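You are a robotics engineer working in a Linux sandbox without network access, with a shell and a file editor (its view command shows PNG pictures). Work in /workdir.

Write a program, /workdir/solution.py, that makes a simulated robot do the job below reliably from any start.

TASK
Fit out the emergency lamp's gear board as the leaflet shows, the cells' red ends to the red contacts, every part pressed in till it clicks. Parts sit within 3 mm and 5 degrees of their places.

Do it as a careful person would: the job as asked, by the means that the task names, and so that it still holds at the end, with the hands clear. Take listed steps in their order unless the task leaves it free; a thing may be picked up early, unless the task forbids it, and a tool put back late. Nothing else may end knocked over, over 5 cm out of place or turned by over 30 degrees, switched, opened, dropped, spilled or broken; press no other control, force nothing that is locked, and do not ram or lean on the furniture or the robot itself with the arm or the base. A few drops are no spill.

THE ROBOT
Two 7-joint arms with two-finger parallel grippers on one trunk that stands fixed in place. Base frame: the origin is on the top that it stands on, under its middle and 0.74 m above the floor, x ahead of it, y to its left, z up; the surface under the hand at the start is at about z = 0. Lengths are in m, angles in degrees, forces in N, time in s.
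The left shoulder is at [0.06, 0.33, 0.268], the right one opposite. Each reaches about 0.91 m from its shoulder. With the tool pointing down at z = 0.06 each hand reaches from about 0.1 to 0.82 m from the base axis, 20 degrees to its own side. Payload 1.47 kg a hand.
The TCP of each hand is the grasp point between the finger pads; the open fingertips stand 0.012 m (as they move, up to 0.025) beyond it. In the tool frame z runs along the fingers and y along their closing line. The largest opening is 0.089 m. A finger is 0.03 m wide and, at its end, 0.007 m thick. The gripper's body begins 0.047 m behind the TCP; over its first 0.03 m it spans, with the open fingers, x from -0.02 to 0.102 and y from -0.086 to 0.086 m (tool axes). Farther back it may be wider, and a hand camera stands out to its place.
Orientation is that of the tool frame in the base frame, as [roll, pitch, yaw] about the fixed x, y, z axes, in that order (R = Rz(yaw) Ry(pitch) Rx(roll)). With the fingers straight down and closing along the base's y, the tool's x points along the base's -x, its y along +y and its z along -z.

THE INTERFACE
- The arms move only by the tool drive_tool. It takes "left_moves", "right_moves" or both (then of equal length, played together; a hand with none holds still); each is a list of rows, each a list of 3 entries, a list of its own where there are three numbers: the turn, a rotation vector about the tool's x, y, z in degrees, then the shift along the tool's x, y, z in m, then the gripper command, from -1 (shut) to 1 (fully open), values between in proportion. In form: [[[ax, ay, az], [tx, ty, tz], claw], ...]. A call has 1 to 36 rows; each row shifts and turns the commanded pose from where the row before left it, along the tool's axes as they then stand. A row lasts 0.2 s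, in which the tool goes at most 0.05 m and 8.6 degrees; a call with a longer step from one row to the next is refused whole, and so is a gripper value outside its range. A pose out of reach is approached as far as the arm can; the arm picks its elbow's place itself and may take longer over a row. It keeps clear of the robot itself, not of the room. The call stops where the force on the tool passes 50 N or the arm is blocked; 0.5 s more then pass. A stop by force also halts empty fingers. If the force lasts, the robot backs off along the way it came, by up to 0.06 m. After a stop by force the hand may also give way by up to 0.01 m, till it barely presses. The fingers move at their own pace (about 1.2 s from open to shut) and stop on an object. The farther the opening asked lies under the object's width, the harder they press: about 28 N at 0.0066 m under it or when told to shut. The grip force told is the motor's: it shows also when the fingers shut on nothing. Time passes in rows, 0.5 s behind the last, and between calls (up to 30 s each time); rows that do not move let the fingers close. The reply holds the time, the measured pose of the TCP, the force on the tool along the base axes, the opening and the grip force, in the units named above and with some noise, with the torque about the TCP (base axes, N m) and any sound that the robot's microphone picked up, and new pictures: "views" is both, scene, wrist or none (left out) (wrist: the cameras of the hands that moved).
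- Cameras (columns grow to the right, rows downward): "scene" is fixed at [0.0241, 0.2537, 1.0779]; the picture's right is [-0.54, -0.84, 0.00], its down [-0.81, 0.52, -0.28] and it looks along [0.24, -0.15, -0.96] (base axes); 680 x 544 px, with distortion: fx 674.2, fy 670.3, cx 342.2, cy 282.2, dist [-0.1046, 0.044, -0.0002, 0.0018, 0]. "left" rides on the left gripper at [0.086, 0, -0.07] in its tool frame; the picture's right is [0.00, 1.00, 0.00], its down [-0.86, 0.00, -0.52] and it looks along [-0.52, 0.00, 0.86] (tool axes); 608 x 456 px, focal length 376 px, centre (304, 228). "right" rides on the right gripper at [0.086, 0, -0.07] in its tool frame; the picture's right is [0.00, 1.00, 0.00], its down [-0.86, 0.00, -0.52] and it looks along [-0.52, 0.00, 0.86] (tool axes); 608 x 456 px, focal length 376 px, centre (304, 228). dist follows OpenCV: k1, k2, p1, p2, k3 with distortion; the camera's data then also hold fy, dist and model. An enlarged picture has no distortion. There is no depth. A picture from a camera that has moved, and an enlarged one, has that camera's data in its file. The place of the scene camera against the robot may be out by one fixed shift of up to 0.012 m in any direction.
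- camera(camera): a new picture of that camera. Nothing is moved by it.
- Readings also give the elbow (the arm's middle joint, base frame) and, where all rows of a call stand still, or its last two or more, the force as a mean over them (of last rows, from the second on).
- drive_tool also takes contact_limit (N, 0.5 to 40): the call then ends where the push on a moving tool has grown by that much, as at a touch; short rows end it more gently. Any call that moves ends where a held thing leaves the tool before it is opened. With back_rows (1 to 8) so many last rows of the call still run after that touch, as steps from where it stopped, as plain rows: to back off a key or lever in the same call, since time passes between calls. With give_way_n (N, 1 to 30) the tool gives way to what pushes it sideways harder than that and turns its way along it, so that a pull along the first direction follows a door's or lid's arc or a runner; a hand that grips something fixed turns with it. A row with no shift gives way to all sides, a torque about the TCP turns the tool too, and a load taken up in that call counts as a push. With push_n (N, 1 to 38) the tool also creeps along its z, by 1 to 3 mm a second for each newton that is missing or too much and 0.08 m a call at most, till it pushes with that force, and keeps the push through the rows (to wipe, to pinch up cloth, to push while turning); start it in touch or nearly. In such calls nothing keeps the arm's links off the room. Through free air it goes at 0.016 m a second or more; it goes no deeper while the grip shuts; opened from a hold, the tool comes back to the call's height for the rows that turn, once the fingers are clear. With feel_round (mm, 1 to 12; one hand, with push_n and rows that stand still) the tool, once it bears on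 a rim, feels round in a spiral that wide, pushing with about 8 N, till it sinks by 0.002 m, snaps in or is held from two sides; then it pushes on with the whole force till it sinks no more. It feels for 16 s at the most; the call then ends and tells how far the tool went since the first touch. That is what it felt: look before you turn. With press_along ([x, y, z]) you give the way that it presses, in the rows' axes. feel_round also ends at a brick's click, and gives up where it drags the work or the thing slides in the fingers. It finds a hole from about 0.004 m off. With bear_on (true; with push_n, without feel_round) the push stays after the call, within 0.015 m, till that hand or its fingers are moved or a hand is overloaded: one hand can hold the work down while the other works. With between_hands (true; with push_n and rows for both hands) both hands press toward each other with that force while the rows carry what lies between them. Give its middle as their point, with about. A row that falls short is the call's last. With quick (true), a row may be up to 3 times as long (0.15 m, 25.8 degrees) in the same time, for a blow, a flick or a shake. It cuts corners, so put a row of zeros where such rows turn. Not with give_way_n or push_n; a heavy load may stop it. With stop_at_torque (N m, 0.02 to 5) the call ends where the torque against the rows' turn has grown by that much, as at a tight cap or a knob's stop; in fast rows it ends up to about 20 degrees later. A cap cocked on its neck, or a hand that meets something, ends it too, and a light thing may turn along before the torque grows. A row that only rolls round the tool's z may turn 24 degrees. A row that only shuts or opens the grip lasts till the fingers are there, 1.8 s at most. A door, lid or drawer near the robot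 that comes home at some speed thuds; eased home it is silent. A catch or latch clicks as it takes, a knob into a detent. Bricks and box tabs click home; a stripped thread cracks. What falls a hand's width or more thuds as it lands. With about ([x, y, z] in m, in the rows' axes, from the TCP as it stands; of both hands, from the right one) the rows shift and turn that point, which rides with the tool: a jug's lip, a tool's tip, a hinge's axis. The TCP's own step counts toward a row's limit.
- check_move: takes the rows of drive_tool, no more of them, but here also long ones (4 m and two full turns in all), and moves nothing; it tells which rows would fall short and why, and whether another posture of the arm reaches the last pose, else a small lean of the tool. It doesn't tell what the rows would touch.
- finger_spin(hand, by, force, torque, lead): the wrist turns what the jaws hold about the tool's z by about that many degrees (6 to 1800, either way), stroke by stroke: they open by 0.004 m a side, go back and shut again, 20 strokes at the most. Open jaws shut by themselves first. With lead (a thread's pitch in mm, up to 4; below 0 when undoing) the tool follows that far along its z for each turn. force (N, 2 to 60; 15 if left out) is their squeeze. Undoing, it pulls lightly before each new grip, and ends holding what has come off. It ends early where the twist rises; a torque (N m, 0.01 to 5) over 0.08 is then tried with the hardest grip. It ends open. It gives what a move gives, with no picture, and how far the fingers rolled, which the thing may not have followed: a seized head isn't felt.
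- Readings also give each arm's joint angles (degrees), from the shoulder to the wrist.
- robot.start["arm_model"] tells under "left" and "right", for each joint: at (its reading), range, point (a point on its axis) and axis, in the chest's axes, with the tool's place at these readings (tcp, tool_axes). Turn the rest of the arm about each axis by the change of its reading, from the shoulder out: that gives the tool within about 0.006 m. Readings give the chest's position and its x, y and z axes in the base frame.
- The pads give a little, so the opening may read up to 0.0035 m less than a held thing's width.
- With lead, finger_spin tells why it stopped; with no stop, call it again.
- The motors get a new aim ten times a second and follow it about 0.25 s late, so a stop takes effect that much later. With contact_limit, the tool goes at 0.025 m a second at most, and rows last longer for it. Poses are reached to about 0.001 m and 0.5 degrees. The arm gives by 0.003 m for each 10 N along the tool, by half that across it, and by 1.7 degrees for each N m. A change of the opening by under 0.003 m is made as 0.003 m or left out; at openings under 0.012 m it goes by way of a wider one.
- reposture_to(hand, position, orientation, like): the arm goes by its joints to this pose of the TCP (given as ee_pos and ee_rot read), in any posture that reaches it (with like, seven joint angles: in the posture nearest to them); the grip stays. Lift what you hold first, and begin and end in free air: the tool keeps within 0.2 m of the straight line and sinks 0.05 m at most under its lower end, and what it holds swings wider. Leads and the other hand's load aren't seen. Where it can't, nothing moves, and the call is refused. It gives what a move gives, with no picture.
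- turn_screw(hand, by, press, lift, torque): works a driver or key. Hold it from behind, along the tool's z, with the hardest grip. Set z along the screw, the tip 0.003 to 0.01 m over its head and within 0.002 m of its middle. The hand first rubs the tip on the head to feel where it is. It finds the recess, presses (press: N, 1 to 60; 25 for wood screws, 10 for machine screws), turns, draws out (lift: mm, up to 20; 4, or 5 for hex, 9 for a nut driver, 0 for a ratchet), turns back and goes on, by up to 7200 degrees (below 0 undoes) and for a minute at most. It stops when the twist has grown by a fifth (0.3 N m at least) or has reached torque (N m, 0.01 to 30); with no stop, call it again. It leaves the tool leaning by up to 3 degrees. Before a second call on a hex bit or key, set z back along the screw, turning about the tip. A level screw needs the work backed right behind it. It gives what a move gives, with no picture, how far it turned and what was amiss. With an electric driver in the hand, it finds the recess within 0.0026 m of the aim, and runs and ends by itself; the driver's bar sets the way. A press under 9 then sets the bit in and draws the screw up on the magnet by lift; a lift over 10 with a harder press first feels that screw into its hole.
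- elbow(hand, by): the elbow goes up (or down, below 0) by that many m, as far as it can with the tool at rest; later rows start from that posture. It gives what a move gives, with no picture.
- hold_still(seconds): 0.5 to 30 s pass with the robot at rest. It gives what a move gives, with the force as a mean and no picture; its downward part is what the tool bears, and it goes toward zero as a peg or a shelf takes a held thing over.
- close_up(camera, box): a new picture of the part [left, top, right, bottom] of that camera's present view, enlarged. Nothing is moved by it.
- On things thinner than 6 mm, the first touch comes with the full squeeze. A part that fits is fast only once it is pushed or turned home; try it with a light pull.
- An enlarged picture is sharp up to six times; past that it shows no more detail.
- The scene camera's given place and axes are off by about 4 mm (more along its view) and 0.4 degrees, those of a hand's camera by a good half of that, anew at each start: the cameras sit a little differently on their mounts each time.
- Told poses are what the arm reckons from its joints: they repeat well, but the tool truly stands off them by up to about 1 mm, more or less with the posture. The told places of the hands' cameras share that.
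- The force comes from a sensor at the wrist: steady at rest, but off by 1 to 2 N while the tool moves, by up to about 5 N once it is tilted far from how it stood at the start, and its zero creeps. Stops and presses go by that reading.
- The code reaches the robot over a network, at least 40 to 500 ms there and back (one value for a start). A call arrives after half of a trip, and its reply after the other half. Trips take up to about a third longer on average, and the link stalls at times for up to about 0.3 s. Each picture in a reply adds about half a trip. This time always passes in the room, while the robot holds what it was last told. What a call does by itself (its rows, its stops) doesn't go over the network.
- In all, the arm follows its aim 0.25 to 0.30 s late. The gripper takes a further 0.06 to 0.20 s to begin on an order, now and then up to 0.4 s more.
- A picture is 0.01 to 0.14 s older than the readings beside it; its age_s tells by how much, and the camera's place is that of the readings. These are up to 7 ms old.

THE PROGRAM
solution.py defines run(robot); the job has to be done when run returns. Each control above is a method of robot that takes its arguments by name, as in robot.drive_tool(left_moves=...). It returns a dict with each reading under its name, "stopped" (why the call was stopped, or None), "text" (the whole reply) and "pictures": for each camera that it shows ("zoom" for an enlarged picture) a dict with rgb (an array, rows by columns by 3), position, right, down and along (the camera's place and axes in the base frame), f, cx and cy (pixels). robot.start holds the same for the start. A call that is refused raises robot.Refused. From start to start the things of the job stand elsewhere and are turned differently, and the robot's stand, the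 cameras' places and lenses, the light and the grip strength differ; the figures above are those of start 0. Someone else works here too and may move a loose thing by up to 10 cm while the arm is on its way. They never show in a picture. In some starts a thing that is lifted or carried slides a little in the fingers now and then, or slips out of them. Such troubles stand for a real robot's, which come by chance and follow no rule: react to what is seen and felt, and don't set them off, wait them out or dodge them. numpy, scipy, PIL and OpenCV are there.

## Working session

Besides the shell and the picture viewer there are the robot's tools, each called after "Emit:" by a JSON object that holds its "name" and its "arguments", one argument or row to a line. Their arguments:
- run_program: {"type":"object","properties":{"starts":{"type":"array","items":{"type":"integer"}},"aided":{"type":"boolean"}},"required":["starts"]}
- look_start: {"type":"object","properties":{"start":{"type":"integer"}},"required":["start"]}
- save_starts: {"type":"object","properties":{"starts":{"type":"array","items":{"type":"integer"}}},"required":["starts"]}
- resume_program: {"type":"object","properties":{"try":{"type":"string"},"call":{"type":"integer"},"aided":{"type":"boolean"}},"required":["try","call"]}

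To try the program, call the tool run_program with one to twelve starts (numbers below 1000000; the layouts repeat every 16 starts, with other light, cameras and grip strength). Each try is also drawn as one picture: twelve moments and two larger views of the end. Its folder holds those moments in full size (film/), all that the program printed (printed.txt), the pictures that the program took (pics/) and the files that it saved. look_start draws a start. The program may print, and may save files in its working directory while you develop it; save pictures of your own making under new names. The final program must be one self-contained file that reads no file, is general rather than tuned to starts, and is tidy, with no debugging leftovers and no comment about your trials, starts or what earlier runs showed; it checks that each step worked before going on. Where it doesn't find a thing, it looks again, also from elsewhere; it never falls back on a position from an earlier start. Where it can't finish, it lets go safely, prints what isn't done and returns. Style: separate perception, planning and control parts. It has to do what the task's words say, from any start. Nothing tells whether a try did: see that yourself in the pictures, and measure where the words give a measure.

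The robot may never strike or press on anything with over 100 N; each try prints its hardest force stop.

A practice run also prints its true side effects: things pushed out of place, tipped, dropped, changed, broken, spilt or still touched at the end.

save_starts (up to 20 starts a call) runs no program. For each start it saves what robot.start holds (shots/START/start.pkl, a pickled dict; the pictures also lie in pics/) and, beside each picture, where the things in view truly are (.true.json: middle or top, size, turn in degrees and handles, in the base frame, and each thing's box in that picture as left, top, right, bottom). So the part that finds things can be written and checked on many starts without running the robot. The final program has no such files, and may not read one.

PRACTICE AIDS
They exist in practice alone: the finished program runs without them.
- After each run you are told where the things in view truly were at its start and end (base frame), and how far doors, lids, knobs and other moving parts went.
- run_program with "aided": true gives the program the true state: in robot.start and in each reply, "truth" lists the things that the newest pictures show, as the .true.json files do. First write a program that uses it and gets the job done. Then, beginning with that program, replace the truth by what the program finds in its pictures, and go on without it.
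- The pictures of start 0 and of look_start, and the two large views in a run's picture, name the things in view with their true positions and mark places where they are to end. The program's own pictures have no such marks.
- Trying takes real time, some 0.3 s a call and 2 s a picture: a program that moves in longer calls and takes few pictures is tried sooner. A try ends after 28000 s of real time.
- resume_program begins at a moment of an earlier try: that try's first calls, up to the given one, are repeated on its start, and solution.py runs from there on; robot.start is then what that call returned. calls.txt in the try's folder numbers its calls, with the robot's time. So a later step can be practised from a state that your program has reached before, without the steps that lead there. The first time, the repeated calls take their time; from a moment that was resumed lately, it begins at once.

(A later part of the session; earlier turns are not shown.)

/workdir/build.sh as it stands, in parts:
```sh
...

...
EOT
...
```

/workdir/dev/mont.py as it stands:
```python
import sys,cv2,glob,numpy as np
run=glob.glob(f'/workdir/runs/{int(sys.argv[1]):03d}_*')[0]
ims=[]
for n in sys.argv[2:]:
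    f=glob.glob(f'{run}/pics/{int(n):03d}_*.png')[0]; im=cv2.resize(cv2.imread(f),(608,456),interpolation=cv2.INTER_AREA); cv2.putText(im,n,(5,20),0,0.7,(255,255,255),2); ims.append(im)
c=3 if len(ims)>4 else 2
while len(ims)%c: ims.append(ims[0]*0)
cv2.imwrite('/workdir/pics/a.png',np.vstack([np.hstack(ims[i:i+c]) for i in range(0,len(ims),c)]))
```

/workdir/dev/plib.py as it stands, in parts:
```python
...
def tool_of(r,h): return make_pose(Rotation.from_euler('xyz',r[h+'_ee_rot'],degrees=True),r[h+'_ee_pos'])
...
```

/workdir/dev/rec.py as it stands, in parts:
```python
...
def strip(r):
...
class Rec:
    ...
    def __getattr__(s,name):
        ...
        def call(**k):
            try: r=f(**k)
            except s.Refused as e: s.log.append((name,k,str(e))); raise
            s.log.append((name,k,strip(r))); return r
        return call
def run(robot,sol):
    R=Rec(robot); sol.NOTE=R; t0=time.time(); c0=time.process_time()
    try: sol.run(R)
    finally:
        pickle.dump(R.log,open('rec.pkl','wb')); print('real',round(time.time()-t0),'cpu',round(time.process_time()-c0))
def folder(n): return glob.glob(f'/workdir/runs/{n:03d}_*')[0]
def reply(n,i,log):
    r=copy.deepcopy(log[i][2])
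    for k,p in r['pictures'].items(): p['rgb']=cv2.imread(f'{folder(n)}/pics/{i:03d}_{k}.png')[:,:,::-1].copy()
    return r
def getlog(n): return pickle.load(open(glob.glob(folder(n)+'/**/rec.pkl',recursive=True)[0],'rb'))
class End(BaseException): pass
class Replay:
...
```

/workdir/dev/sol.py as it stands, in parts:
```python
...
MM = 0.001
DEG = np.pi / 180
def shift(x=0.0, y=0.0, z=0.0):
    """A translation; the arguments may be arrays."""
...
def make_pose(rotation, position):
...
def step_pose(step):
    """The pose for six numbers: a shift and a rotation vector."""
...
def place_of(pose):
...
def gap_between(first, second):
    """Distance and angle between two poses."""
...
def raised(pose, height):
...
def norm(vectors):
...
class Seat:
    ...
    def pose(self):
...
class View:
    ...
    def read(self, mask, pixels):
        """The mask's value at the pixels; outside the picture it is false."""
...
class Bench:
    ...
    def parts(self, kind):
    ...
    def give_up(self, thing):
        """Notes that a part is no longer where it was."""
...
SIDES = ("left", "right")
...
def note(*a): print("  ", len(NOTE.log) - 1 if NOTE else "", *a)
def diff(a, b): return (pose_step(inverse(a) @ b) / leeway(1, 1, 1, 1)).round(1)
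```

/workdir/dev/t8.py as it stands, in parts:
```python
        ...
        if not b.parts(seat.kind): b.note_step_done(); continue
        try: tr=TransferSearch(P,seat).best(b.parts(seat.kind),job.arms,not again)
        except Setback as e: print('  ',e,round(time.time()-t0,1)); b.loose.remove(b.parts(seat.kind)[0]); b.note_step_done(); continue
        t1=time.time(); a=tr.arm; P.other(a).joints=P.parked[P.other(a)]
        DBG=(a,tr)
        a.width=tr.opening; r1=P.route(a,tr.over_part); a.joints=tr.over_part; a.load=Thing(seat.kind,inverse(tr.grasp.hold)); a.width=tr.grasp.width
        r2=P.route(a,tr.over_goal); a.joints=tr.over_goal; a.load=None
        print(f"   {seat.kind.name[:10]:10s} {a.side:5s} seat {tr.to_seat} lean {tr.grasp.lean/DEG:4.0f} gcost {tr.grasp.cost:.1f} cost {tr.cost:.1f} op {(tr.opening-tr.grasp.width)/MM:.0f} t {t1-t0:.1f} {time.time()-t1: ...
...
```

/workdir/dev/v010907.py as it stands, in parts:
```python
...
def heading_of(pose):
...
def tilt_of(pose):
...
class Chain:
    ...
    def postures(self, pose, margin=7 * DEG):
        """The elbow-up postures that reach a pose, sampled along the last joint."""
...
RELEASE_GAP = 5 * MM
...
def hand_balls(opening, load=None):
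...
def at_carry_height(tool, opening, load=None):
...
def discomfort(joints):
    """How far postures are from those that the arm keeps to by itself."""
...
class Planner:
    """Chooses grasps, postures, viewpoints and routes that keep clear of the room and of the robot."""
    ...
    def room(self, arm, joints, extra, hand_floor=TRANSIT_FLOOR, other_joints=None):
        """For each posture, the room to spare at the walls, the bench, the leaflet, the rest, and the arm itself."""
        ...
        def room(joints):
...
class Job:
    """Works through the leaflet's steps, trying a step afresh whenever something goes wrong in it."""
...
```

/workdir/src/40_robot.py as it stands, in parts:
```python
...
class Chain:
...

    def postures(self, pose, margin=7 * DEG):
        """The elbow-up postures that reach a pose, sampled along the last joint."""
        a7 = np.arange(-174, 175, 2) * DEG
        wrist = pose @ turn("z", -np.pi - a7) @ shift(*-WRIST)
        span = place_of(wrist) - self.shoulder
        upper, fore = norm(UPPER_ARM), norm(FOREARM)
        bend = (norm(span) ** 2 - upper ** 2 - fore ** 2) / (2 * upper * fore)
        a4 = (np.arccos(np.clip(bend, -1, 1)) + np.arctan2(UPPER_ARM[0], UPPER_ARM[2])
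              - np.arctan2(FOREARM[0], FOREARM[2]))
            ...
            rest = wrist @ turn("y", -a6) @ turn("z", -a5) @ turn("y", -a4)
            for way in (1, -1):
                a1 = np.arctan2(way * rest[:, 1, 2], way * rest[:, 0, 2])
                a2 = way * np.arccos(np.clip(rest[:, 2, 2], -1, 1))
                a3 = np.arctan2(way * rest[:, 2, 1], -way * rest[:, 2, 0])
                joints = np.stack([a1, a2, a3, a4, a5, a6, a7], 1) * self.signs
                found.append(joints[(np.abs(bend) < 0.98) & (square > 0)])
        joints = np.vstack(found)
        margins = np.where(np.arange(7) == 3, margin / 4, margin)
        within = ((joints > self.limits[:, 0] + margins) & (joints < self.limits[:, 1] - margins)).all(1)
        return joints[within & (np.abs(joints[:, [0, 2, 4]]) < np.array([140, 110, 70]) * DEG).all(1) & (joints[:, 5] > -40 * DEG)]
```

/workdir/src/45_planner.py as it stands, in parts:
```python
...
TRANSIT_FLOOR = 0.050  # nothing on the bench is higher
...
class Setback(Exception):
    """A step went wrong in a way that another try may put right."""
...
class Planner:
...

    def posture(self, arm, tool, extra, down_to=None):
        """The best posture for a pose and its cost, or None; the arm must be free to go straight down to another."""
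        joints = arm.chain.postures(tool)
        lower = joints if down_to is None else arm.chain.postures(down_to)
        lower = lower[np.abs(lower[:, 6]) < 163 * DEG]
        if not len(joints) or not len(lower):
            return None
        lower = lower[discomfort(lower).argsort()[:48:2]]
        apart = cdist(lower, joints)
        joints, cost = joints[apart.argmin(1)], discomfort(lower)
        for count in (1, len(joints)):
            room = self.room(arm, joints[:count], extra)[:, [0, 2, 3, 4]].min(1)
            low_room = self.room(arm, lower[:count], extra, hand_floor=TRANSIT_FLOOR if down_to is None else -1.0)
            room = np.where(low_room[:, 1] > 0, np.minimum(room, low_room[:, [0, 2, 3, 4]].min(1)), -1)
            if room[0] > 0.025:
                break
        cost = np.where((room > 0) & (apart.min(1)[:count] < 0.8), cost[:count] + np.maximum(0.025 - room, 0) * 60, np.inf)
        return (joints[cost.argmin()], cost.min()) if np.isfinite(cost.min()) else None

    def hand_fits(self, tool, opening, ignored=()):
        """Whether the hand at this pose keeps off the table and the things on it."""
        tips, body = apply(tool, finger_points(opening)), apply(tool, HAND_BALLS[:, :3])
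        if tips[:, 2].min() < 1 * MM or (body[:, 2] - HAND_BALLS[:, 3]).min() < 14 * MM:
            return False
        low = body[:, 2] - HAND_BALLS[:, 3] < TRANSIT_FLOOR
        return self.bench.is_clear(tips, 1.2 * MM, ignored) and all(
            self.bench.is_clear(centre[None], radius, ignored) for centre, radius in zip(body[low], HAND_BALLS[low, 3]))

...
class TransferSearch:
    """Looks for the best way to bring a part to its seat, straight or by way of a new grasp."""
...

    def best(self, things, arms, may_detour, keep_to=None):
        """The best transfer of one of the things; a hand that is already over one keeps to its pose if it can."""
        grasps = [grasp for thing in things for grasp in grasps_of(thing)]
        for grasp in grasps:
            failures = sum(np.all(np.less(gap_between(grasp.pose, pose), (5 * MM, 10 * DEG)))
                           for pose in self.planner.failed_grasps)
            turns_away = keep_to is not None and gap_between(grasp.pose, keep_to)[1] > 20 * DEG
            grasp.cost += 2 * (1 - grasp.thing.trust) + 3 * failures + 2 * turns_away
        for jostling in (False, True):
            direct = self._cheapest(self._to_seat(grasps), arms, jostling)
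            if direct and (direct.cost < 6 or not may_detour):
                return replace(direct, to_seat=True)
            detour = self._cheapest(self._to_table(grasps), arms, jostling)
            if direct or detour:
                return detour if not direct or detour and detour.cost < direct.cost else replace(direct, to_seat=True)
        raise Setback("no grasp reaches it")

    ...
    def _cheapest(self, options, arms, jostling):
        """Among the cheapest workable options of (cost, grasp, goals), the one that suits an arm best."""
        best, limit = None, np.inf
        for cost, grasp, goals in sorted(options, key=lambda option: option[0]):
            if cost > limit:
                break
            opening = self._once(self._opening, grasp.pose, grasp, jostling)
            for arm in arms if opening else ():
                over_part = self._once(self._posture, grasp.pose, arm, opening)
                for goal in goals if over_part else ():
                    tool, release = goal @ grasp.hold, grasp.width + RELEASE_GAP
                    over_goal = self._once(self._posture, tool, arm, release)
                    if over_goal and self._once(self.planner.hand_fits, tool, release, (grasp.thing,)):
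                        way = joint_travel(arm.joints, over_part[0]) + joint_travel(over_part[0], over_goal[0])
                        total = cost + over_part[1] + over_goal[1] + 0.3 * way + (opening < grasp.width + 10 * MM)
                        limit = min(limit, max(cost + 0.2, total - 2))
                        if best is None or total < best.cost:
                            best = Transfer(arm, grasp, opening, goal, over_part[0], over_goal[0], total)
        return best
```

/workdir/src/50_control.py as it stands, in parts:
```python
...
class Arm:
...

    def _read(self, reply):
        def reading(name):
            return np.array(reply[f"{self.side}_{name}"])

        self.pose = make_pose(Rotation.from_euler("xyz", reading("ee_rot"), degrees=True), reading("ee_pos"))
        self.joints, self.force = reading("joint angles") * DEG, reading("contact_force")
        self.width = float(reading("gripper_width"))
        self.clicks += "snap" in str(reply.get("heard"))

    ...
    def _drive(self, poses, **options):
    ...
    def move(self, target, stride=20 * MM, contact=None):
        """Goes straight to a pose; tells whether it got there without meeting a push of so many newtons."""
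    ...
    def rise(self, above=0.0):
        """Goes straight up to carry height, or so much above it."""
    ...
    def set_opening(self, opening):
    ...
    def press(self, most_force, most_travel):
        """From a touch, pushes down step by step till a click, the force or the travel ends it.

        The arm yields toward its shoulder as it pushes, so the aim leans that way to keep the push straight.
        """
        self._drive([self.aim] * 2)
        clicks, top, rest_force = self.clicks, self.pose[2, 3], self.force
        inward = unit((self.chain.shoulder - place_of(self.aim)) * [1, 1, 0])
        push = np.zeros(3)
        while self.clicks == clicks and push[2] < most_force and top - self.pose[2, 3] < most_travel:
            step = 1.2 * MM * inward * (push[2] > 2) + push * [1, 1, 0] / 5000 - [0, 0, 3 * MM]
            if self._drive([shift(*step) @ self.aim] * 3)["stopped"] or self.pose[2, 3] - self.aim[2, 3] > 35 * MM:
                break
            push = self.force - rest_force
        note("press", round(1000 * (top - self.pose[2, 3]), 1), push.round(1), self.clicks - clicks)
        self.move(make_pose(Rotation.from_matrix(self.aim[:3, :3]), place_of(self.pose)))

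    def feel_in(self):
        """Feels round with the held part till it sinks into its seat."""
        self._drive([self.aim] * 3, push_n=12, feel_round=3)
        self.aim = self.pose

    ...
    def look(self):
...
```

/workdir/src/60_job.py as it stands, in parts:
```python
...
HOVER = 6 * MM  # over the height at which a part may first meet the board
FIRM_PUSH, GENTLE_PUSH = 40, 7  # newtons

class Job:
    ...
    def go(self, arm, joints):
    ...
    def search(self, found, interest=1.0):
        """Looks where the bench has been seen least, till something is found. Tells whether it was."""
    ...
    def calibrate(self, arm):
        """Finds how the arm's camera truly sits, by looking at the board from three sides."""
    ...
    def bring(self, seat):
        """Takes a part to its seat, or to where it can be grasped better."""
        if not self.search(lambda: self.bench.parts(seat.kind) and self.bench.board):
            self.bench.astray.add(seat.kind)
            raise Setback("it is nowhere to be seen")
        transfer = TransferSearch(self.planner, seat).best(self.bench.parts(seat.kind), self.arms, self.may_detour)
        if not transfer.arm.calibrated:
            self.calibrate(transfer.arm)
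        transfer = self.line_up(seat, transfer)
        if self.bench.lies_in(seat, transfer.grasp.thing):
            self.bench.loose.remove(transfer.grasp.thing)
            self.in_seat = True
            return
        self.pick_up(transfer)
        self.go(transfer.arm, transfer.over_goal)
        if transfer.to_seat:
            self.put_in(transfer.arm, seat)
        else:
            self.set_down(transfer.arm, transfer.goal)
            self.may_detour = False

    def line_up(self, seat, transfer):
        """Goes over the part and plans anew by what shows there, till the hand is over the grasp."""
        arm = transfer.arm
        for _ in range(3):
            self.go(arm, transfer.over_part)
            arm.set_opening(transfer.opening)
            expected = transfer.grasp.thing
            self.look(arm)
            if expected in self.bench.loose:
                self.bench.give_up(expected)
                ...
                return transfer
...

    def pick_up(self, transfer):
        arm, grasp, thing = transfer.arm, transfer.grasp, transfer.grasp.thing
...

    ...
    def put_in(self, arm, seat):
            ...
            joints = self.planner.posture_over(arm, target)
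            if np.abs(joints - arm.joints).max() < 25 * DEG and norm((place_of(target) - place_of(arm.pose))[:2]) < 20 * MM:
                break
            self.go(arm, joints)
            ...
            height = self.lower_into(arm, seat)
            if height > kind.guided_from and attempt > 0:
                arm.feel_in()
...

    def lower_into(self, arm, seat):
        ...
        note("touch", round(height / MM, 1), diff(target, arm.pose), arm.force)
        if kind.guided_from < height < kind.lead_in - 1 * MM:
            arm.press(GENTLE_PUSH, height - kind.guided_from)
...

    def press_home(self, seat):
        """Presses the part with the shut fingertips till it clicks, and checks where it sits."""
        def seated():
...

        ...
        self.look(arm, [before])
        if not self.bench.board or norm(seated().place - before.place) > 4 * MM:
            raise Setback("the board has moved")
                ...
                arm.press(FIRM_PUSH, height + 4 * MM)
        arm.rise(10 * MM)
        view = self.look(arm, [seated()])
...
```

```bash
cd /workdir; ls runs/021_start14; grep -v -E " (lag|low look|top|check) " runs/021_start14/printed.txt | head -150 | cut -c1-170
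```

```text
calls.txt
film
film.png
pics
printed.txt
rec.pkl
solution.py
version v010907
   4 search right [('cell', 1.0)]
   20 mount [ 0.1  1.1 -3.5 -0.2 -0.  -0. ]
   25 pick left [176.2  24.1  10.1] -2 0 0.9 lean 0 cost 2.4 True
   33 load 0.98 [ 0.3 -0.  -0.1 -0.  -0.1  0.1]
   36 load 0.98 [-0.1 -0.   0.1 -0.   0.  -0. ]
   38 touch 7.4 [ 0.3 -0.3 -7.4  0.1  0.4 -0.2] [-0.3  0.   2.7]
   49 press 6.5 [ 0.1 -1.   8.6] 1
1. The cell is home.
   55 replan [ 78.  21. -79.  -4.  28.   5. -22.] 4.8
   59 replan [-84. -26.  83.  16. -31. -25.  23.] 5.2
   64 replan [ 83.  28. -82. -16.  35.  27. -26.] 4.8
Setback with the cell: it can't be made out.
   64 at
   76 mount [-0.9  1.3 -3.4  0.2 -0.2 -0.1]
   81 pick right [467.7 227.8  11.1] -12 1 0.88 lean 0 cost 2.3 True
   89 load 0.96 [-0.1 -0.  -0.   0.   0.3  0.1]
   92 load 0.92 [-0.   0.   0.2 -0.  -0.2  0. ]
   94 touch 7.8 [ 0.3  0.1 -7.8 -0.   0.1  0. ] [-0.9 -0.9  3.3]
   105 press 5.8 [0.3 1.3 7.6] 1
2. The cell is home.
   112 pick right [ 76.  185.6   9.8] -67 0 0.9 lean -15 cost 4.1 True
   119 load 0.95 [-0.2  0.   0.1 -0.  -0.2 -0.1]
   122 load 0.97 [-0. -0.  0.  0.  0. -0.]
   124 touch 6.8 [-1.7 -0.1 -6.6 -0.  -0.2 -0.2] [-0.2 -0.6  0.3]
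   135 press 6.1 [0.8 1.6 7.2] 1
3. The cell is home.
   144 pick left [470.9 339.4   6.2] 177 1 1.0 lean 0 cost 0.8 True
   152 load 0.99 [-0.  -0.   0.1  0.  -0.2 -0.1]
   156 load 0.98 [-0.  0.  0.  0. -0.  0.]
   158 load 0.98 [-0.  0.  0.  0. -0.  0.]
   162 load 0.95 [-0.  0. -0.  0. -0. -0.]
   164 touch 1.8 [ 0.5  0.2 -1.8 -0.1  0.   0.2] [-0.1  0.1  0.9]
   173 press 1.5 [-4.4  2.5 10.1] 1
4. The clamp bar is home.
   183 pick right [ 394.3 -307.8   19.4] 88 0 0.71 lean 0 cost 1.5 True
   191 load 0.76 [ 0.3  0.   0.  -0.   0.1  0.1]
   191 slid? 0.99 [-3.3  0.  -0.4  0.   0.5  0.2]
   194 load 0.99 [ 0.1 -0.  -0.1  0.1  0.1  0. ]
   196 touch 1.6 [ 0.1  0.2 -1.6 -0.1  0.   0. ] [0.  0.  0.7]
   207 press 1.0 [-1.  -1.  16.8] 1
5. The charger module is home.
   213 pick right [ 398.6 -197.4   17.6] -91 1 0.97 lean 0 cost 0.8 True
   220 load 0.98 [ 0.5 -0.1 -0.5 -0.1 -0.3  0. ]
   223 load 0.98 [ 0.1 -0.  -0.2 -0.   0.3  0. ]
   225 touch 1.6 [ 0.4  0.2 -1.6 -0.2  0.1 -0. ] [0. 0. 1.]
   238 press 1.3 [-1.  -0.2 26.6] 1
6. The relay is home.
   244 pick right [ 323.2 -334.5   17.8] -94 1 0.96 lean 0 cost 0.9 True
   251 load 1.0 [-0.   0.  -0.3  0.1 -0.3 -0. ]
   254 load 0.98 [ 0.4  0.  -0.3  0.  -0.3 -0. ]
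   256 touch 1.5 [ 0.   0.3 -1.5 -0.   0.   0.2] [-0.1  0.   0.7]
   268 press 1.2 [-1.5 -1.  24.2] 1
7. The relay is home.
   274 pick right [ 330.3 -200.1   15.8] 90 1 0.95 lean 0 cost 0.9 True
   281 load 0.94 [-0.1  0.1 -0.1  0.1  0.1  0. ]
   284 load 0.96 [ 0.2  0.  -0.2  0.   0.1  0. ]
   286 touch 4.0 [-0.3  0.5 -4.   0.2 -0.1 -0. ] [-0.3 -0.2  0.6]
   289 press 3.3 [-0.6  0.3  5.7] 0
   303 press 1.5 [-1.2 -1.  25.8] 1
8. The mains fuse is home.
   312 pick left [ 259.2 -269.7   16.2] -95 0 0.95 lean 0 cost 0.9 True
   319 load 1.0 [-0.   0.  -0.   0.  -0.1 -0. ]
   322 load 0.98 [-0.  -0.  -0.1  0.   0.1 -0. ]
   324 touch 4.2 [ 0.1  0.2 -4.2 -0.1  0.1 -0.1] [-0.1  0.4  0. ]
   327 press 0.3 [-1.4  1.6 10.3] 0
9. The battery fuse is home.
   340 search left [('butt', 0.9)]
   343 pick left [306.5 433.3   8.7] -46 0 0.75 lean 0 cost 2.4 True
   351 load 0.9 [-0.3  0.   0.   0.   0.1 -0. ]
   354 load 0.88 [-0.  -0.   0.3  0.  -0.2  0. ]
   356 touch 2.0 [ 0.9  0.2 -2.  -0.2  0.  -0. ] [-0.5  1.   3.8]
10. The button cap is home.
   366 pick left [ 325.2 -268.4   15.3] -97 0 0.97 lean 0 cost 1.1 True
   374 load 0.95 [ 0.4  0.  -0.3  0.  -0.3 -0. ]
Setback with the medium terminal block: it can't be brought there as it is held.
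   374 at
   383 search left [('medi', 0.8)]
   387 replan [ 25.  -8. -18.   8. -10. -11.  15.] 1.7
   389 replan [ 46.  -0. -47.  -0.   2.  -0.  -2.] 1.8
   392 replan [ 63.  -0. -63.   0.   1.  -0.  -1.] 2.1
Setback with the medium terminal block: it can't be made out.
   392 at
   398 pick right [201.2 -50.9  10.9] -6 0 0.74 lean 0 cost 1.3 True
   405 load 0.67 [ 0.   0.  -0.3  0.  -0.   0. ]
   405 slid? 0.67 [-4.3  0.   4.5  0.  -2.   0. ]
   408 load 0.9 [ 0.1  0.  -0.1  0.  -0.1  0. ]
   410 touch 1.2 [ 0.1  0.4 -1.2  0.1 -0.1 -0.1] [-0.2 -0.2  0.9]
   421 press 1.3 [-2.  -1.9 19.2] 1
11. The medium terminal block is home.
   427 pick right [ 260.3 -198.1   14. ] -88 0 0.99 lean 0 cost 0.9 True
   434 load 0.91 [ 0.  -0.  -0.2 -0.  -0.4  0. ]
   437 load 0.78 [ 0.1 -0.  -0.1  0.   0.1 -0. ]
   437 slid? 0.78 [-4.2  0.   4.6 -0.  -1.6  0. ]
   439 load 0.79 [ 0.   0.  -0.  -0.   0.1  0. ]
   439 slid? 0.79 [ 0.   0.  -0.  -0.   0.1  0. ]
   442 load 0.99 [ 0.  -0.  -0.  -0.1  0.2  0.1]
   444 touch 3.9 [ 0.3 -0.4 -3.9 -0.   0.   0.1] [-0.3 -0.3  0. ]
   446 press 2.6 [0.1 0.1 0.3] 0
   457 press 1.3 [-2.4 -2.  15. ] 1
12. The wide terminal block is home.
   465 pick left [ 254.8 -334.1   16.1] 92 0 0.97 lean 0 cost 1.0 True
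   473 load 0.85 [ 0.1 -0.  -0.2  0.1  0.1 -0. ]
   476 load 0.88 [ 0.1  0.  -0.1 -0.  -0.2 -0. ]
   478 touch 5.4 [ 0.3 -0.8 -5.4  0.  -0.1 -0.1] [-0.5  0.4  0.6]
   480 load 0.9 [ 0.1 -0.  -0.1 -0.  -0.1  0. ]
   482 touch 5.5 [ 0.8 -0.3 -5.5 -0.  -0.1 -0.1] [-0.3 -0.2  0.4]
   483 stopped stopped in row 3 (left hand): it sank and bears again, or is held from two sides; the commanded pose is now the measured one 0.016
   483 felt 2.8
Setback with the narrow terminal block: the board has moved.
   488 at
   496 press 1.4 [-1.4  1.2 17.6] 1
13. The narrow terminal block is home.
real 1041 cpu 49
```

```bash
cd /workdir/dev && cat > a.py <<'EOF'
from plib import *
import rec
log=rec.getlog(21)
for i,(n,k,r) in enumerate(log):
    if isinstance(r,dict) and r.get('heard'): print(i,n,r['heard'],end='; ')
print()
# reconstruct aim
aim={}
def show(a,b):
  for i,(n,k,r) in enumerate(log[:b]):
    if n=='start': 
        for h in SIDES: aim[h]=tool_of(r,h)
    if n=='reposture_to': h=k['hand']; aim[h]=make_pose(Rotation.from_euler('xyz',k['orientation'],degrees=True),k['position'])
    elif n=='drive_tool':
        h='left' if 'left_moves' in k else 'right'
        for row in k[h+'_moves']: aim[h]=aim[h]@step_pose(np.r_[row[1],np.array(row[0])*DEG])
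    else:
        if i>=a: print(i,n)
        continue
    p=tool_of(r,h)
    if i>=a: print(i,n[:5],len(k.get(h+'_moves',[])),k.get('contact_limit'),(place_of(aim[h])*1000).round(1),'meas',(place_of(p)*1000).round(1),'lag',((place_of(p)-place_of(aim[h]))*1000).round(1),r[h+'_contact_force'],round(r[h+'_gripper_width']*1000,1),r['time_s'],(r['stopped'] or '')[:20],r.get('heard'))
    if r['stopped']: aim[h]=p
show(318,338); print(); show(470,484)
EOF
python a.py
```

```text
49 drive_tool snap; 105 drive_tool snap; 135 drive_tool snap; 173 drive_tool snap; 207 drive_tool snap; 238 drive_tool snap; 268 drive_tool snap; 303 drive_tool snap; 328 drive_tool snap; 357 drive_tool snap; 421 drive_tool snap; 457 drive_tool snap; 496 drive_tool snap; 
318 repos 0 None [374.1 -19.1  93.1] meas [373.9 -19.8  92.9] lag [-0.2 -0.7 -0.2] [0.0, 0.5, -0.1] 14.1 544.9  None
319 drive 1 None [374.1 -19.1  93.1] meas [374.  -19.7  92.9] lag [-0.1 -0.6 -0.2] [-0.1, 0.3, 0.1] 14.1 546.8  None
320 drive 1 None [374.2 -19.6 103.8] meas [373.9 -19.4 104.2] lag [-0.3  0.2  0.4] [-0.1, 0.4, -0.1] 14.1 548.3  None
321 drive 9 4 [374.2 -19.6  59.1] meas [374.5 -19.6  59.1] lag [ 0.3  0.  -0. ] [0.0, 0.2, 0.4] 14.1 551.0  None
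322 close_up
323 drive 1 6 [374.6 -19.9  56.1] meas [375.1 -19.   55.7] lag [ 0.5  0.9 -0.4] [-0.2, 0.2, -0.1] 14.1 552.7  None
324 drive 5 4 [374.6 -19.9  47.1] meas [374.4 -20.   51.3] lag [-0.2 -0.1  4.2] [-0.1, 0.4, 0.0] 14.1 554.7 stopped in row 5 (le None
325 drive 2 None [374.4 -20.   51.3] meas [374.6 -20.   51.6] lag [0.2 0.  0.3] [-0.4, 0.6, 0.2] 14.1 556.0  None
326 drive 3 None [374.4 -20.   48.3] meas [374.6 -20.   51.6] lag [0.2 0.  3.3] [-2.5, 3.0, 6.6] 14.1 557.5  None
327 drive 3 None [373.2 -18.6  45.3] meas [374.3 -19.9  51.3] lag [ 1.1 -1.3  6. ] [-1.8, 2.2, 10.5] 14.1 559.0  None
328 drive 1 None [374.1 -20.   51.3] meas [374.2 -19.1  48.5] lag [ 0.1  0.9 -2.8] [-0.7, -0.6, -5.7] 14.1 560.0  snap
329 drive 1 None [374.1 -20.   51.3] meas [374.9 -19.7  49.1] lag [ 0.8  0.3 -2.2] [-0.1, 0.2, 0.1] 18.9 561.8  None
330 drive 3 None [374.2 -19.9  93.1] meas [374.2 -19.6  93. ] lag [ 0.   0.3 -0.1] [-0.4, 0.3, 0.0] 18.9 563.3  None
331 repos 0 None [374.7 -19.6  92.3] meas [374.4 -19.6  91.9] lag [-0.3 -0.  -0.4] [-0.1, 0.4, 0.2] 18.9 564.4  None
332 drive 1 None [374.7 -19.6  92.3] meas [374.4 -19.6  91.9] lag [-0.3 -0.  -0.4] [-0.3, 0.6, 0.0] 0.0 565.9  None
333 drive 1 None [374.7 -19.6  92.3] meas [374.4 -19.6  91.9] lag [-0.3 -0.  -0.4] [-0.2, 0.6, 0.3] 0.0 567.0  None
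334 drive 1 None [374.7 -19.6 102.3] meas [374.9 -19.  102.6] lag [0.2 0.6 0.3] [-0.2, 0.4, -0.1] 0.0 568.5  None
335 drive 1 None [374.7 -19.6 102.3] meas [374.8 -19.  102.4] lag [0.1 0.6 0.1] [-0.2, 0.4, -0.2] 0.0 569.6  None
336 repos 0 None [481.2 124.6 154.6] meas [481.  124.6 155.3] lag [-0.2 -0.   0.7] [-0.3, 0.4, 0.2] 0.0 572.4  None
337 repos 0 None [520.  302.7 200. ] meas [520.2 303.3 200.5] lag [0.2 0.6 0.5] [-0.1, 0.7, 0.1] 0.0 574.1  None

470 drive 4 None [ 254.7 -334.1  103.4] meas [ 255.1 -334.   102.8] lag [ 0.4  0.1 -0.6] [-0.5, 0.4, -0.3] 16.0 807.5  None
471 repos 0 None [ 316.4 -219.9  108.9] meas [ 316.4 -219.2  108.9] lag [ 0.   0.7 -0. ] [0.0, 0.2, 0.0] 16.0 809.2  None
472 repos 0 None [327.5 -61.4  93. ] meas [327.2 -61.2  93.5] lag [-0.3  0.2  0.5] [-0.7, -0.1, 0.1] 16.0 811.0  None
473 drive 1 None [327.5 -61.4  93. ] meas [327.7 -61.4  93. ] lag [ 0.2 -0.  -0. ] [-0.5, 0.2, 0.3] 16.0 812.1  None
474 drive 1 None [327.4 -61.  103.2] meas [327.1 -61.  102.7] lag [-0.3 -0.  -0.5] [-0.2, 0.6, 0.3] 16.0 813.7  None
475 drive 9 4 [327.4 -61.   58.5] meas [327.3 -61.3  58.2] lag [-0.1 -0.3 -0.3] [-0.3, 0.3, -0.1] 16.0 816.4  None
476 close_up
477 drive 1 6 [327.1 -61.3  55.4] meas [327.6 -61.2  54.9] lag [ 0.5  0.1 -0.5] [-0.3, 0.0, 0.4] 16.0 818.1  None
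478 drive 5 4 [327.1 -61.3  46.4] meas [327.9 -61.7  51.8] lag [ 0.8 -0.4  5.4] [-0.5, 0.4, 0.6] 16.0 819.9 stopped in row 5 (le None
479 drive 2 4 [327.9 -61.7  58.4] meas [326.7 -61.6  58.2] lag [-1.2  0.1 -0.2] [0.1, 0.3, 0.6] 16.0 821.1  None
480 close_up
481 drive 1 6 [328.  -61.4  55.1] meas [327.8 -61.3  55.1] lag [-0.2  0.1 -0. ] [-0.3, 0.5, 0.4] 16.0 822.9  None
482 drive 5 4 [328.  -61.4  46.1] meas [327.4 -61.8  51.6] lag [-0.6 -0.4  5.5] [-0.3, -0.2, 0.4] 16.0 824.8 stopped in row 5 (le None
483 drive 3 None [327.4 -61.8  51.6] meas [322.  -61.7  48.9] lag [-5.4  0.1 -2.7] [-0.5, 0.4, 2.1] 16.0 836.7 stopped in row 3 (le None
```

```bash
cd /workdir/dev && cat > a.py <<'EOF'
import sys; sys.path.insert(0,'/workdir/dev')
import rec, v010907 as sol, numpy as np, io, contextlib
from v010907 import *
np.set_printoptions(precision=3,suppress=True,linewidth=200)
R=rec.Replay(21,375); sol.NOTE=R; job=Job(R)
old=Planner.posture_over
def po(self,arm,tool):
    if len(R.log)>370:
        sys.stdout=sys.__stdout__
        print(arm.side,(arm.joints/DEG).round(),place_of(tool),heading_of(tool)/DEG,heading_of(arm.pose)/DEG,tilt_of(tool)/DEG)
        j=arm.chain.postures(tool); print(len(j),(j[discomfort(j).argsort()[:6]]/DEG).round())
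        j=j[discomfort(j).argsort()[:48:8]]; print(self.room(arm,j,hand_balls(arm.width+RELEASE_GAP,arm.load),hand_floor=-1))
        j=arm.chain.postures(at_carry_height(tool,arm.width,arm.load));j=j[discomfort(j).argsort()[:48:8]]; print(self.room(arm,j,hand_balls(arm.width+RELEASE_GAP,arm.load)))
    return old(self,arm,tool)
Planner.posture_over=po
sys.stdout=io.StringIO()
try: job.run()
except rec.End as e: sys.stdout=sys.__stdout__; print('end',e)
EOF
time python a.py
```

```text
[ WARN:0@1.993] global loadsave.cpp:275 findDecoder imread_('/workdir/runs/021_start14/pics/004_right.png'): can't open/read file: check file path/integrity
Traceback (most recent call last):
  File "/workdir/dev/a.py", line 17, in <module>
    try: job.run()
         ~~~~~~~^^
  File "/workdir/dev/v010907.py", line 1642, in run
    if not self.do_step(seat):
           ~~~~~~~~~~~~^^^^^^
  File "/workdir/dev/v010907.py", line 1656, in do_step
    self.bring(seat)
    ~~~~~~~~~~^^^^^^
  File "/workdir/dev/v010907.py", line 1726, in bring
    if not self.search(lambda: self.bench.parts(seat.kind) and self.bench.board):
           ~~~~~~~~~~~^^^^^^^^^^^^^^^^^^^^^^^^^^^^^^^^^^^^^^^^^^^^^^^^^^^^^^^^^^
  File "/workdir/dev/v010907.py", line 1697, in search
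    self.look(arm)
    ~~~~~~~~~^^^^^
  File "/workdir/dev/v010907.py", line 1684, in look
    view = arm.look()
  File "/workdir/dev/v010907.py", line 1596, in look
    picture = self._drive([self.aim], views="wrist")["pictures"][self.side]
              ~~~~~~~~~~~^^^^^^^^^^^^^^^^^^^^^^^^^^^
  File "/workdir/dev/v010907.py", line 1513, in _drive
    return self._command(self.robot.drive_tool, **{f"{self.side}_moves": rows}, **options)
           ~~~~~~~~~~~~~^^^^^^^^^^^^^^^^^^^^^^^^^^^^^^^^^^^^^^^^^^^^^^^^^^^^^^^^^^^^^^^^^^
  File "/workdir/dev/v010907.py", line 1495, in _command
    reply = control(**arguments)
  File "/workdir/dev/rec.py", line 34, in call
    return reply(s.n,i,s.all)
  File "/workdir/dev/rec.py", line 21, in reply
    for k,p in r['pictures'].items(): p['rgb']=cv2.imread(f'{folder(n)}/pics/{i:03d}_{k}.png')[:,:,::-1].copy()
                                               ~~~~~~~~~~~~~~~~~~~~~~~~~~~~~~~~~~~~~~~~~~~~~~~^^^^^^^^^^
TypeError: 'NoneType' object is not subscriptable

real	0m2.376s
user	0m2.630s
sys	0m0.255s
```

```bash
cd /workdir/dev && ls ../runs/021_start14/pics/*.png | xargs -n1 basename | tr '\n' ' ' | cut -c1-400; python - <<'EOF'
s=open('rec.py').read()
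s=s.replace("pics/{i:03d}_{k}.png","pics/{i+(i>0):03d}_{k}.png")
s=s.replace('''            try: r=f(**k)
''','''            t0=time.time()
            try: r=f(**k)
''').replace("s.log.append((name,k,strip(r))); return r","s.log.append((name,k,dict(strip(r),wall=time.time()-t0))); return r")
open('rec.py','w').write(s)
EOF
sed -i 's/{int(n):03d}_\*/{int(n)+(int(n)>0):03d}_*/' mont.py; time python a.py
```

```text
000_left.png 000_right.png 000_scene.png 005_right.png 016_left.png 021_left.png 026_left.png 033_left.png 037_zoom.png 043_left.png 047_zoom.png 056_left.png 067_left.png 071_left.png 076_left.png 082_left.png 090_right.png 094_right.png 098_right.png 104_right.png 108_zoom.png 113_right.png 117_zoom.png 125_right.png 135_right.png 140_right.png 144_zoom.png 148_right.png 152_zoom.png 160_right.p[ WARN:0@3.621] global loadsave.cpp:275 findDecoder imread_('/workdir/runs/021_start14/pics/013_left.png'): can't open/read file: check file path/integrity
Traceback (most recent call last):
  File "/workdir/dev/a.py", line 17, in <module>
    try: job.run()
         ~~~~~~~^^
  File "/workdir/dev/v010907.py", line 1642, in run
    if not self.do_step(seat):
           ~~~~~~~~~~~~^^^^^^
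  File "/workdir/dev/v010907.py", line 1656, in do_step
    self.bring(seat)
    ~~~~~~~~~~^^^^^^
  File "/workdir/dev/v010907.py", line 1731, in bring
    self.calibrate(transfer.arm)
    ~~~~~~~~~~~~~~^^^^^^^^^^^^^^
  File "/workdir/dev/v010907.py", line 1714, in calibrate
    views.append(self.look(arm))
                 ~~~~~~~~~^^^^^
  File "/workdir/dev/v010907.py", line 1684, in look
    view = arm.look()
  File "/workdir/dev/v010907.py", line 1596, in look
    picture = self._drive([self.aim], views="wrist")["pictures"][self.side]
              ~~~~~~~~~~~^^^^^^^^^^^^^^^^^^^^^^^^^^^
  File "/workdir/dev/v010907.py", line 1513, in _drive
    return self._command(self.robot.drive_tool, **{f"{self.side}_moves": rows}, **options)
           ~~~~~~~~~~~~~^^^^^^^^^^^^^^^^^^^^^^^^^^^^^^^^^^^^^^^^^^^^^^^^^^^^^^^^^^^^^^^^^^
  File "/workdir/dev/v010907.py", line 1495, in _command
    reply = control(**arguments)
  File "/workdir/dev/rec.py", line 35, in call
    return reply(s.n,i,s.all)
  File "/workdir/dev/rec.py", line 22, in reply
    for k,p in r['pictures'].items(): p['rgb']=cv2.imread(f'{folder(n)}/pics/{i+(i>0):03d}_{k}.png')[:,:,::-1].copy()
                                               ~~~~~~~~~~~~~~~~~~~~~~~~~~~~~~~~~~~~~~~~~~~~~~~~~~~~~^^^^^^^^^^
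TypeError: 'NoneType' object is not subscriptable

real	0m3.995s
user	0m4.448s
sys	0m0.205s
```

```bash
cd /workdir/dev && python - <<'EOF'
s=open('rec.py').read()
old=s[s.index("def reply("):s.index("def getlog")]
s=s.replace(old,'''def picfile(n,i,log,k):
    if i==0: return f'{folder(n)}/pics/000_{k}.png'
    files=sorted(glob.glob(folder(n)+'/pics/*.png'),key=lambda f:int(f.split('/')[-1].split('_')[0]))[3:]
    return files[sum(len(e[2]['pictures']) for e in log[1:i] if isinstance(e[2],dict))]
def reply(n,i,log):
    r=copy.deepcopy(log[i][2])
    for k,p in r['pictures'].items(): p['rgb']=cv2.imread(picfile(n,i,log,k))[:,:,::-1].copy()
    return r
''')
open('rec.py','w').write(s)
open('mont.py','w').write('''import sys,cv2,numpy as np,rec
n=int(sys.argv[1]); log=rec.getlog(n); ims=[]
for i in map(int,sys.argv[2:]):
    while not (isinstance(log[i][2],dict) and log[i][2]['pictures']): i-=1
    im=cv2.resize(cv2.imread(rec.picfile(n,i,log,list(log[i][2]['pictures'])[0])),(608,456),interpolation=cv2.INTER_AREA); cv2.putText(im,str(i),(5,20),0,0.7,(255,255,255),2); ims.append(im)
c=3 if len(ims)>4 else 2 if len(ims)>1 else 1
while len(ims)%c: ims.append(ims[0]*0)
cv2.imwrite('/workdir/pics/a.png',np.vstack([np.hstack(ims[i:i+c]) for i in range(0,len(ims),c)]))
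''')
EOF
time python a.py
```

```text
left [ 21.   1.  26. 141.  -1.  38. -48.] [0.337 0.033 0.046] -95.6674657846772 -95.6 179.88194021202935
58 [[ 45.   8.   2. 142.  -1.  30. -48.]
 [ 55.   8.  -8. 142.   2.  30. -50.]
 [ 35.   8.  12. 142.  -4.  30. -46.]
 [ 65.   8. -17. 142.   5.  30. -52.]
 [ 25.   8.  21. 142.  -6.  30. -44.]
 [ 73.   9. -26. 142.   7.  30. -54.]]
[[0.234 0.119 0.131 0.201 0.076]
 [0.215 0.119 0.131 0.192 0.077]
 [0.194 0.119 0.131 0.202 0.077]
 [0.17  0.119 0.131 0.211 0.076]
 [0.144 0.119 0.131 0.212 0.075]
 [0.122 0.119 0.131 0.212 0.074]]
[[0.206 0.015 0.156 0.223 0.076]
 [0.194 0.015 0.156 0.223 0.077]
 [0.237 0.015 0.156 0.223 0.075]
 [0.164 0.015 0.156 0.223 0.077]
 [0.152 0.015 0.156 0.223 0.076]
 [0.141 0.015 0.156 0.223 0.076]]
Setback with the medium terminal block: it can't be brought there as it is held.
   374 at
end (375, 'drive_tool')
real	0m36.901s
user	0m42.841s
sys	0m0.846s
```

```bash
cd /workdir && python - <<'EOF'
p='src/40_robot.py'; s=open(p).read()
old=s[s.index("    def postures(self"):]
new='''    def allows(self, joints):
        """Which postures keep off the joints' stops and have the elbow up."""
        margins = np.array([7, 7, 7, 1.7, 7, 7, 12]) * DEG
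        within = ((joints > self.limits[:, 0] + margins) & (joints < self.limits[:, 1] - margins)).all(1)
        return within & (np.abs(joints[:, [0, 2, 4]]) < np.array([140, 110, 70]) * DEG).all(1) & (joints[:, 5] > -40 * DEG)

    def followed(self, joints, pose):
        """The postures that these become as the tool goes to a pose nearby, and which of them get there."""
        for _ in range(4):
            frames = self.frames(joints)[:, 1:]
            axes = np.where(np.arange(7)[:, None] % 2, frames[..., :3, 1], frames[..., :3, 2]) * self.signs[:, None]
            rates = np.concatenate([np.cross(axes, place_of(frames[:, 6:]) - place_of(frames)), axes], -1)
            misses = np.c_[place_of(pose) - place_of(frames[:, 6]),
                           Rotation.from_matrix(pose[:3, :3] @ np.swapaxes(frames[:, 6, :3, :3], 1, 2)).as_rotvec()]
            joints = joints + (rates @ np.linalg.solve(np.swapaxes(rates, 1, 2) @ rates + 1e-5 * np.eye(6), misses[..., None]))[..., 0]
        return joints, self.allows(joints) & (norm(misses) < 2 * MM)

'''+old.replace("def postures(self, pose, margin=7 * DEG):","def postures(self, pose):")
new=new[:new.index("        margins = np.where(np.arange(7) == 3")]+"        return joints[self.allows(joints)]\n\n\n"
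s=s.replace(old,new)
open(p,'w').write(s)

p='src/45_planner.py'; s=open(p).read()
old=s[s.index("    def posture(self"):s.index("    def hand_fits")]
new='''    def posture(self, arm, tool, extra, down_to=None):
        """The best posture for a pose and its cost, or None; the arm must be free to go straight down to another."""
        lowest, floor = (tool, TRANSIT_FLOOR) if down_to is None else (down_to, -1.0)
        found = arm.chain.postures(lowest)
        found = found[discomfort(found).argsort()[:48:2]]
        rounds = [(found[:1], 0), (found[1:], 0)]
        if arm.is_near(tool):
            present, reached = arm.chain.followed(arm.joints[None], lowest)
            rounds.insert(0, (present[reached], -1.5))
        best = None, np.inf
        for lower, bonus in rounds:
            if len(lower) and discomfort(lower).min() + bonus < best[1] - 0.05:
                upper, reached = arm.chain.followed(lower, tool)
                high, low = self.room(arm, upper, extra), self.room(arm, lower, extra, hand_floor=floor)
                room = np.delete(np.minimum(high, low), 1, axis=1).min(1)
                cost = discomfort(lower) + bonus + np.maximum(0.025 - room, 0) * 60
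                cost[~reached | (room < 0) | (low[:, 1] < 0)] = np.inf
                best = min(best, (upper[cost.argmin()], cost.min()), key=lambda choice: choice[1])
        return best if np.isfinite(best[1]) else None

'''
s=s.replace(old,new)
s=s.replace('''    def best(self, things, arms, may_detour, keep_to=None):
        """The best transfer of one of the things; a hand that is already over one keeps to its pose if it can."""
''','''    def best(self, may_detour):
        """The best transfer of any of the loose parts that fit the seat."""
        things, arms = self.bench.parts(self.kind), self.planner.arms
''')
s=s.replace('''            turns_away = keep_to is not None and gap_between(grasp.pose, keep_to)[1] > 20 * DEG
            grasp.cost += 2 * (1 - grasp.thing.trust) + 3 * failures + 2 * turns_away
''','''            grasp.cost += 2 * (1 - grasp.thing.trust) + 3 * failures
''')
s=s.replace("limit = min(limit, max(cost + 0.2, total - 2))","limit = min(limit, max(cost + 0.2, total - (0 if any(arm.is_near(grasp.pose) for arm in arms) else 2)))") if False else s
open(p,'w').write(s)

p='src/50_control.py'; s=open(p).read()
s=s.replace('''    def _read(self, reply):''','''    def is_near(self, tool):
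        """Whether the hand is so nearly over or under this pose that it can go straight there."""
        return norm((place_of(tool) - place_of(self.pose))[:2]) < 30 * MM and gap_between(tool, self.pose)[1] < 20 * DEG

    def _read(self, reply):''')
s=s.replace('''    def feel_in(self):''','''    def wiggle(self):
        """From a touch, circles a little under a light push, so that the held part slips off an edge."""
        shares = np.arange(1, 21) / 20
        angles, radii = 5 * np.pi * shares, (0.5 + 1.1 * shares) * MM
        self._drive(list(shift(radii * np.cos(angles), radii * np.sin(angles), -(1.5 + 2.5 * shares) * MM) @ self.aim))
        self.relax()

    def relax(self):
        """Takes the push off by aiming where the tool is."""
        self.move(shift(*(place_of(self.pose) - place_of(self.aim))) @ self.aim)

    def feel_in(self):''')
s=s.replace("        self.move(make_pose(Rotation.from_matrix(self.aim[:3, :3]), place_of(self.pose)))\n","        self.relax()\n")
open(p,'w').write(s)

p='src/60_job.py'; s=open(p).read()
old=s[s.index("        if not self.search(lambda: self.bench.parts(seat.kind) and"):s.index("        if self.bench.lies_in")]
s=s.replace(old,"        transfer = self.line_up(seat)\n")
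old=s[s.index("    def line_up"):s.index("    def pick_up")]
s=s.replace(old,'''    def line_up(self, seat):
        """Goes over a part and plans anew by what shows there, till a hand is over its grasp."""
        earlier = list(self.bench.loose)
        for _ in range(6):
            if not self.search(lambda: self.bench.parts(seat.kind) and self.bench.board):
                self.bench.astray.add(seat.kind)
                raise Setback("it is nowhere to be seen")
            transfer = TransferSearch(self.planner, seat).best(self.may_detour)
            arm, thing = transfer.arm, transfer.grasp.thing
            if thing not in earlier and arm.is_near(transfer.grasp.pose) and arm.is_in(transfer.over_part):
                return transfer
            note("plan", arm.side, (thing.place / MM).round(), (transfer.over_part / DEG).round(), round(transfer.cost, 1))
            if not arm.calibrated:
                self.calibrate(arm)
            self.go(arm, transfer.over_part)
            arm.set_opening(transfer.opening)
            earlier = list(self.bench.loose)
            self.look(arm)
            if thing in self.bench.loose:
                note("not there")
                self.bench.give_up(thing)
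        raise Setback("it can't be made out")

''')
s=s.replace('''            if np.abs(joints - arm.joints).max() < 25 * DEG and norm((place_of(target) - place_of(arm.pose))[:2]) < 20 * MM:
''','''            if arm.is_near(target) and arm.is_in(joints):
''')
old=s[s.index("        if kind.guided_from < height < kind.lead_in - 1 * MM:"):s.index("    def press_home")]
s=s.replace(old,'''        if kind.guided_from < height < kind.lead_in + 1.5 * MM:
            arm.wiggle()
            note("wiggled", diff(target, arm.pose), arm.force)
        return arm.pose[2, 3] - target[2, 3]

''')
s=s.replace("height > kind.guided_from and attempt > 0:","height > kind.guided_from and attempt > 1:")
old=s[s.index("        if not self.bench.board or norm(seated().place - before.place) > 4"):s.index("        arm.rise(10 * MM)")]
s=s.replace(old,'''        if not self.bench.board or gap_between(seated().pose, before.pose)[0] > 12 * MM:
            raise Setback("the board has moved")
        tool = shift(*(seated().place - before.place)) @ tool
        arm.move(raised(tool, 14 * MM))
        arm.move(raised(tool, -3 * MM), stride=4 * MM, contact=3)
        height = arm.pose[2, 3] - tool[2, 3]
        note("top", round(height / MM, 1))
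        if -2 * MM < height < seat.kind.guided_from + 2 * MM:
            arm.press(GENTLE_PUSH if self.clicked else FIRM_PUSH, height + 4 * MM)
''')
s=s.replace("FIRM_PUSH, GENTLE_PUSH = 40, 7","FIRM_PUSH, GENTLE_PUSH = 40, 12")
open(p,'w').write(s)

p='src/50_control.py'; s=open(p).read()
s=s.replace('''    def _read(self, reply):''','''    def is_in(self, joints):
        return np.abs(joints - self.joints).max() < 25 * DEG

    def _read(self, reply):''')
open(p,'w').write(s)
EOF
sed -i 's/best(b.parts(seat.kind),job.arms,not again)/best(not again)/; s/a.joints=tr.over_part;/a.joints=tr.over_part; a.pose=a.chain.tool(a.joints);/; s/a.joints=tr.over_goal;/a.joints=tr.over_goal; a.pose=a.chain.tool(a.joints);/; s/P.other(a).joints=P.parked\[P.other(a)\]/P.other(a).joints=P.parked[P.other(a)]; P.other(a).pose=P.other(a).chain.tool(P.other(a).joints)/' dev/t8.py
./build.sh dev && cd dev && time python t8.py 1 4 9 15 2>&1 | grep -v -E "lean    0 gcost (0.5|1.3|1.7|2.1) cost [0-3]|park" | cut -c1-200 | sed 's/\[(.*//'
```

```text
start 1 1.0 [0.68 0.64] True None 
   relay      right seat True lean   15 gcost 1.5 cost 3.8 op 14 t 0.8 0.0 routes 1 1 [ 65 -17 -45 157   4  29 -70] [ 80   9   3 135   1  21  -4]
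      press right 15.0 0.0
   relay      left  seat True lean  -30 gcost 2.5 cost 4.1 op 14 t 1.1 0.0 routes 1 1 [ 46  33  23 108  11  15 138] [ 54 -30  26 166   2  70 -22]
      press left 15.0 59.99999999999998
   button cap right seat True lean  -15 gcost 3.7 cost 5.1 op 14 t 0.7 0.1 routes 2 1 [ 74  71   8  31   3  68 131] [ 47  28  30 108   1  51  78]
      press right 15.0 0.0
   narrow ter left  seat True lean   15 gcost 1.5 cost 3.0 op 14 t 0.3 0.0 routes 1 1 [ 67  32   8 101   0  33 -16] [ 33 -36  22 169   3  56 134]
      press left 15.0 0.0
start 4 1.2 [0.73 0.54] True gear board     [342.2  59.9   1. ] yaw -88.3 tilt 0.4 trust 0.75 
   button cap left  seat True lean   45 gcost 5.7 cost 9.6 op 14 t 3.2 0.1 routes 2 1 [ 132   56 -104  162   32   93  136] [113  45 -54 105  -2  72 123]
start 9 1.0 [0.725 0.5  ] True None 
   narrow ter right seat True lean  -15 gcost 1.5 cost 3.4 op 14 t 0.5 0.0 routes 1 1 [ 49 -52 -25 175 -27  70 -12] [ 34  14  44 128   6  47  66]
start 15 1.5 [0.725 0.725] True None 
   cell       left  seat False lean    0 gcost 0.5 cost 6.3 op 14 t 8.6 0.0 routes 1 1 [-19  -3   1 145   0  38 -98] [  48    3   -2  138    0   39 -104]
      staged [0.35  0.025 0.009]
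   cell       left  seat True lean  -30 gcost 5.0 cost 6.2 op 14 t 7.2 0.8 routes 3 3 [ 66  26 -90 147  -7  34 -82] [ 68 -19   7 160  -3  68  -8]
      press left 15.0 -29.99999999999999
   clamp bar  left  seat True lean    0 gcost 1.1 cost 2.4 op 14 t 0.1 0.0 routes 1 1 [-58 -39  -1 174  -1  45 -74] [ 71 -44   1 177   1  47 -12]
real	1m1.360s
user	1m1.925s
sys	0m0.441s
```

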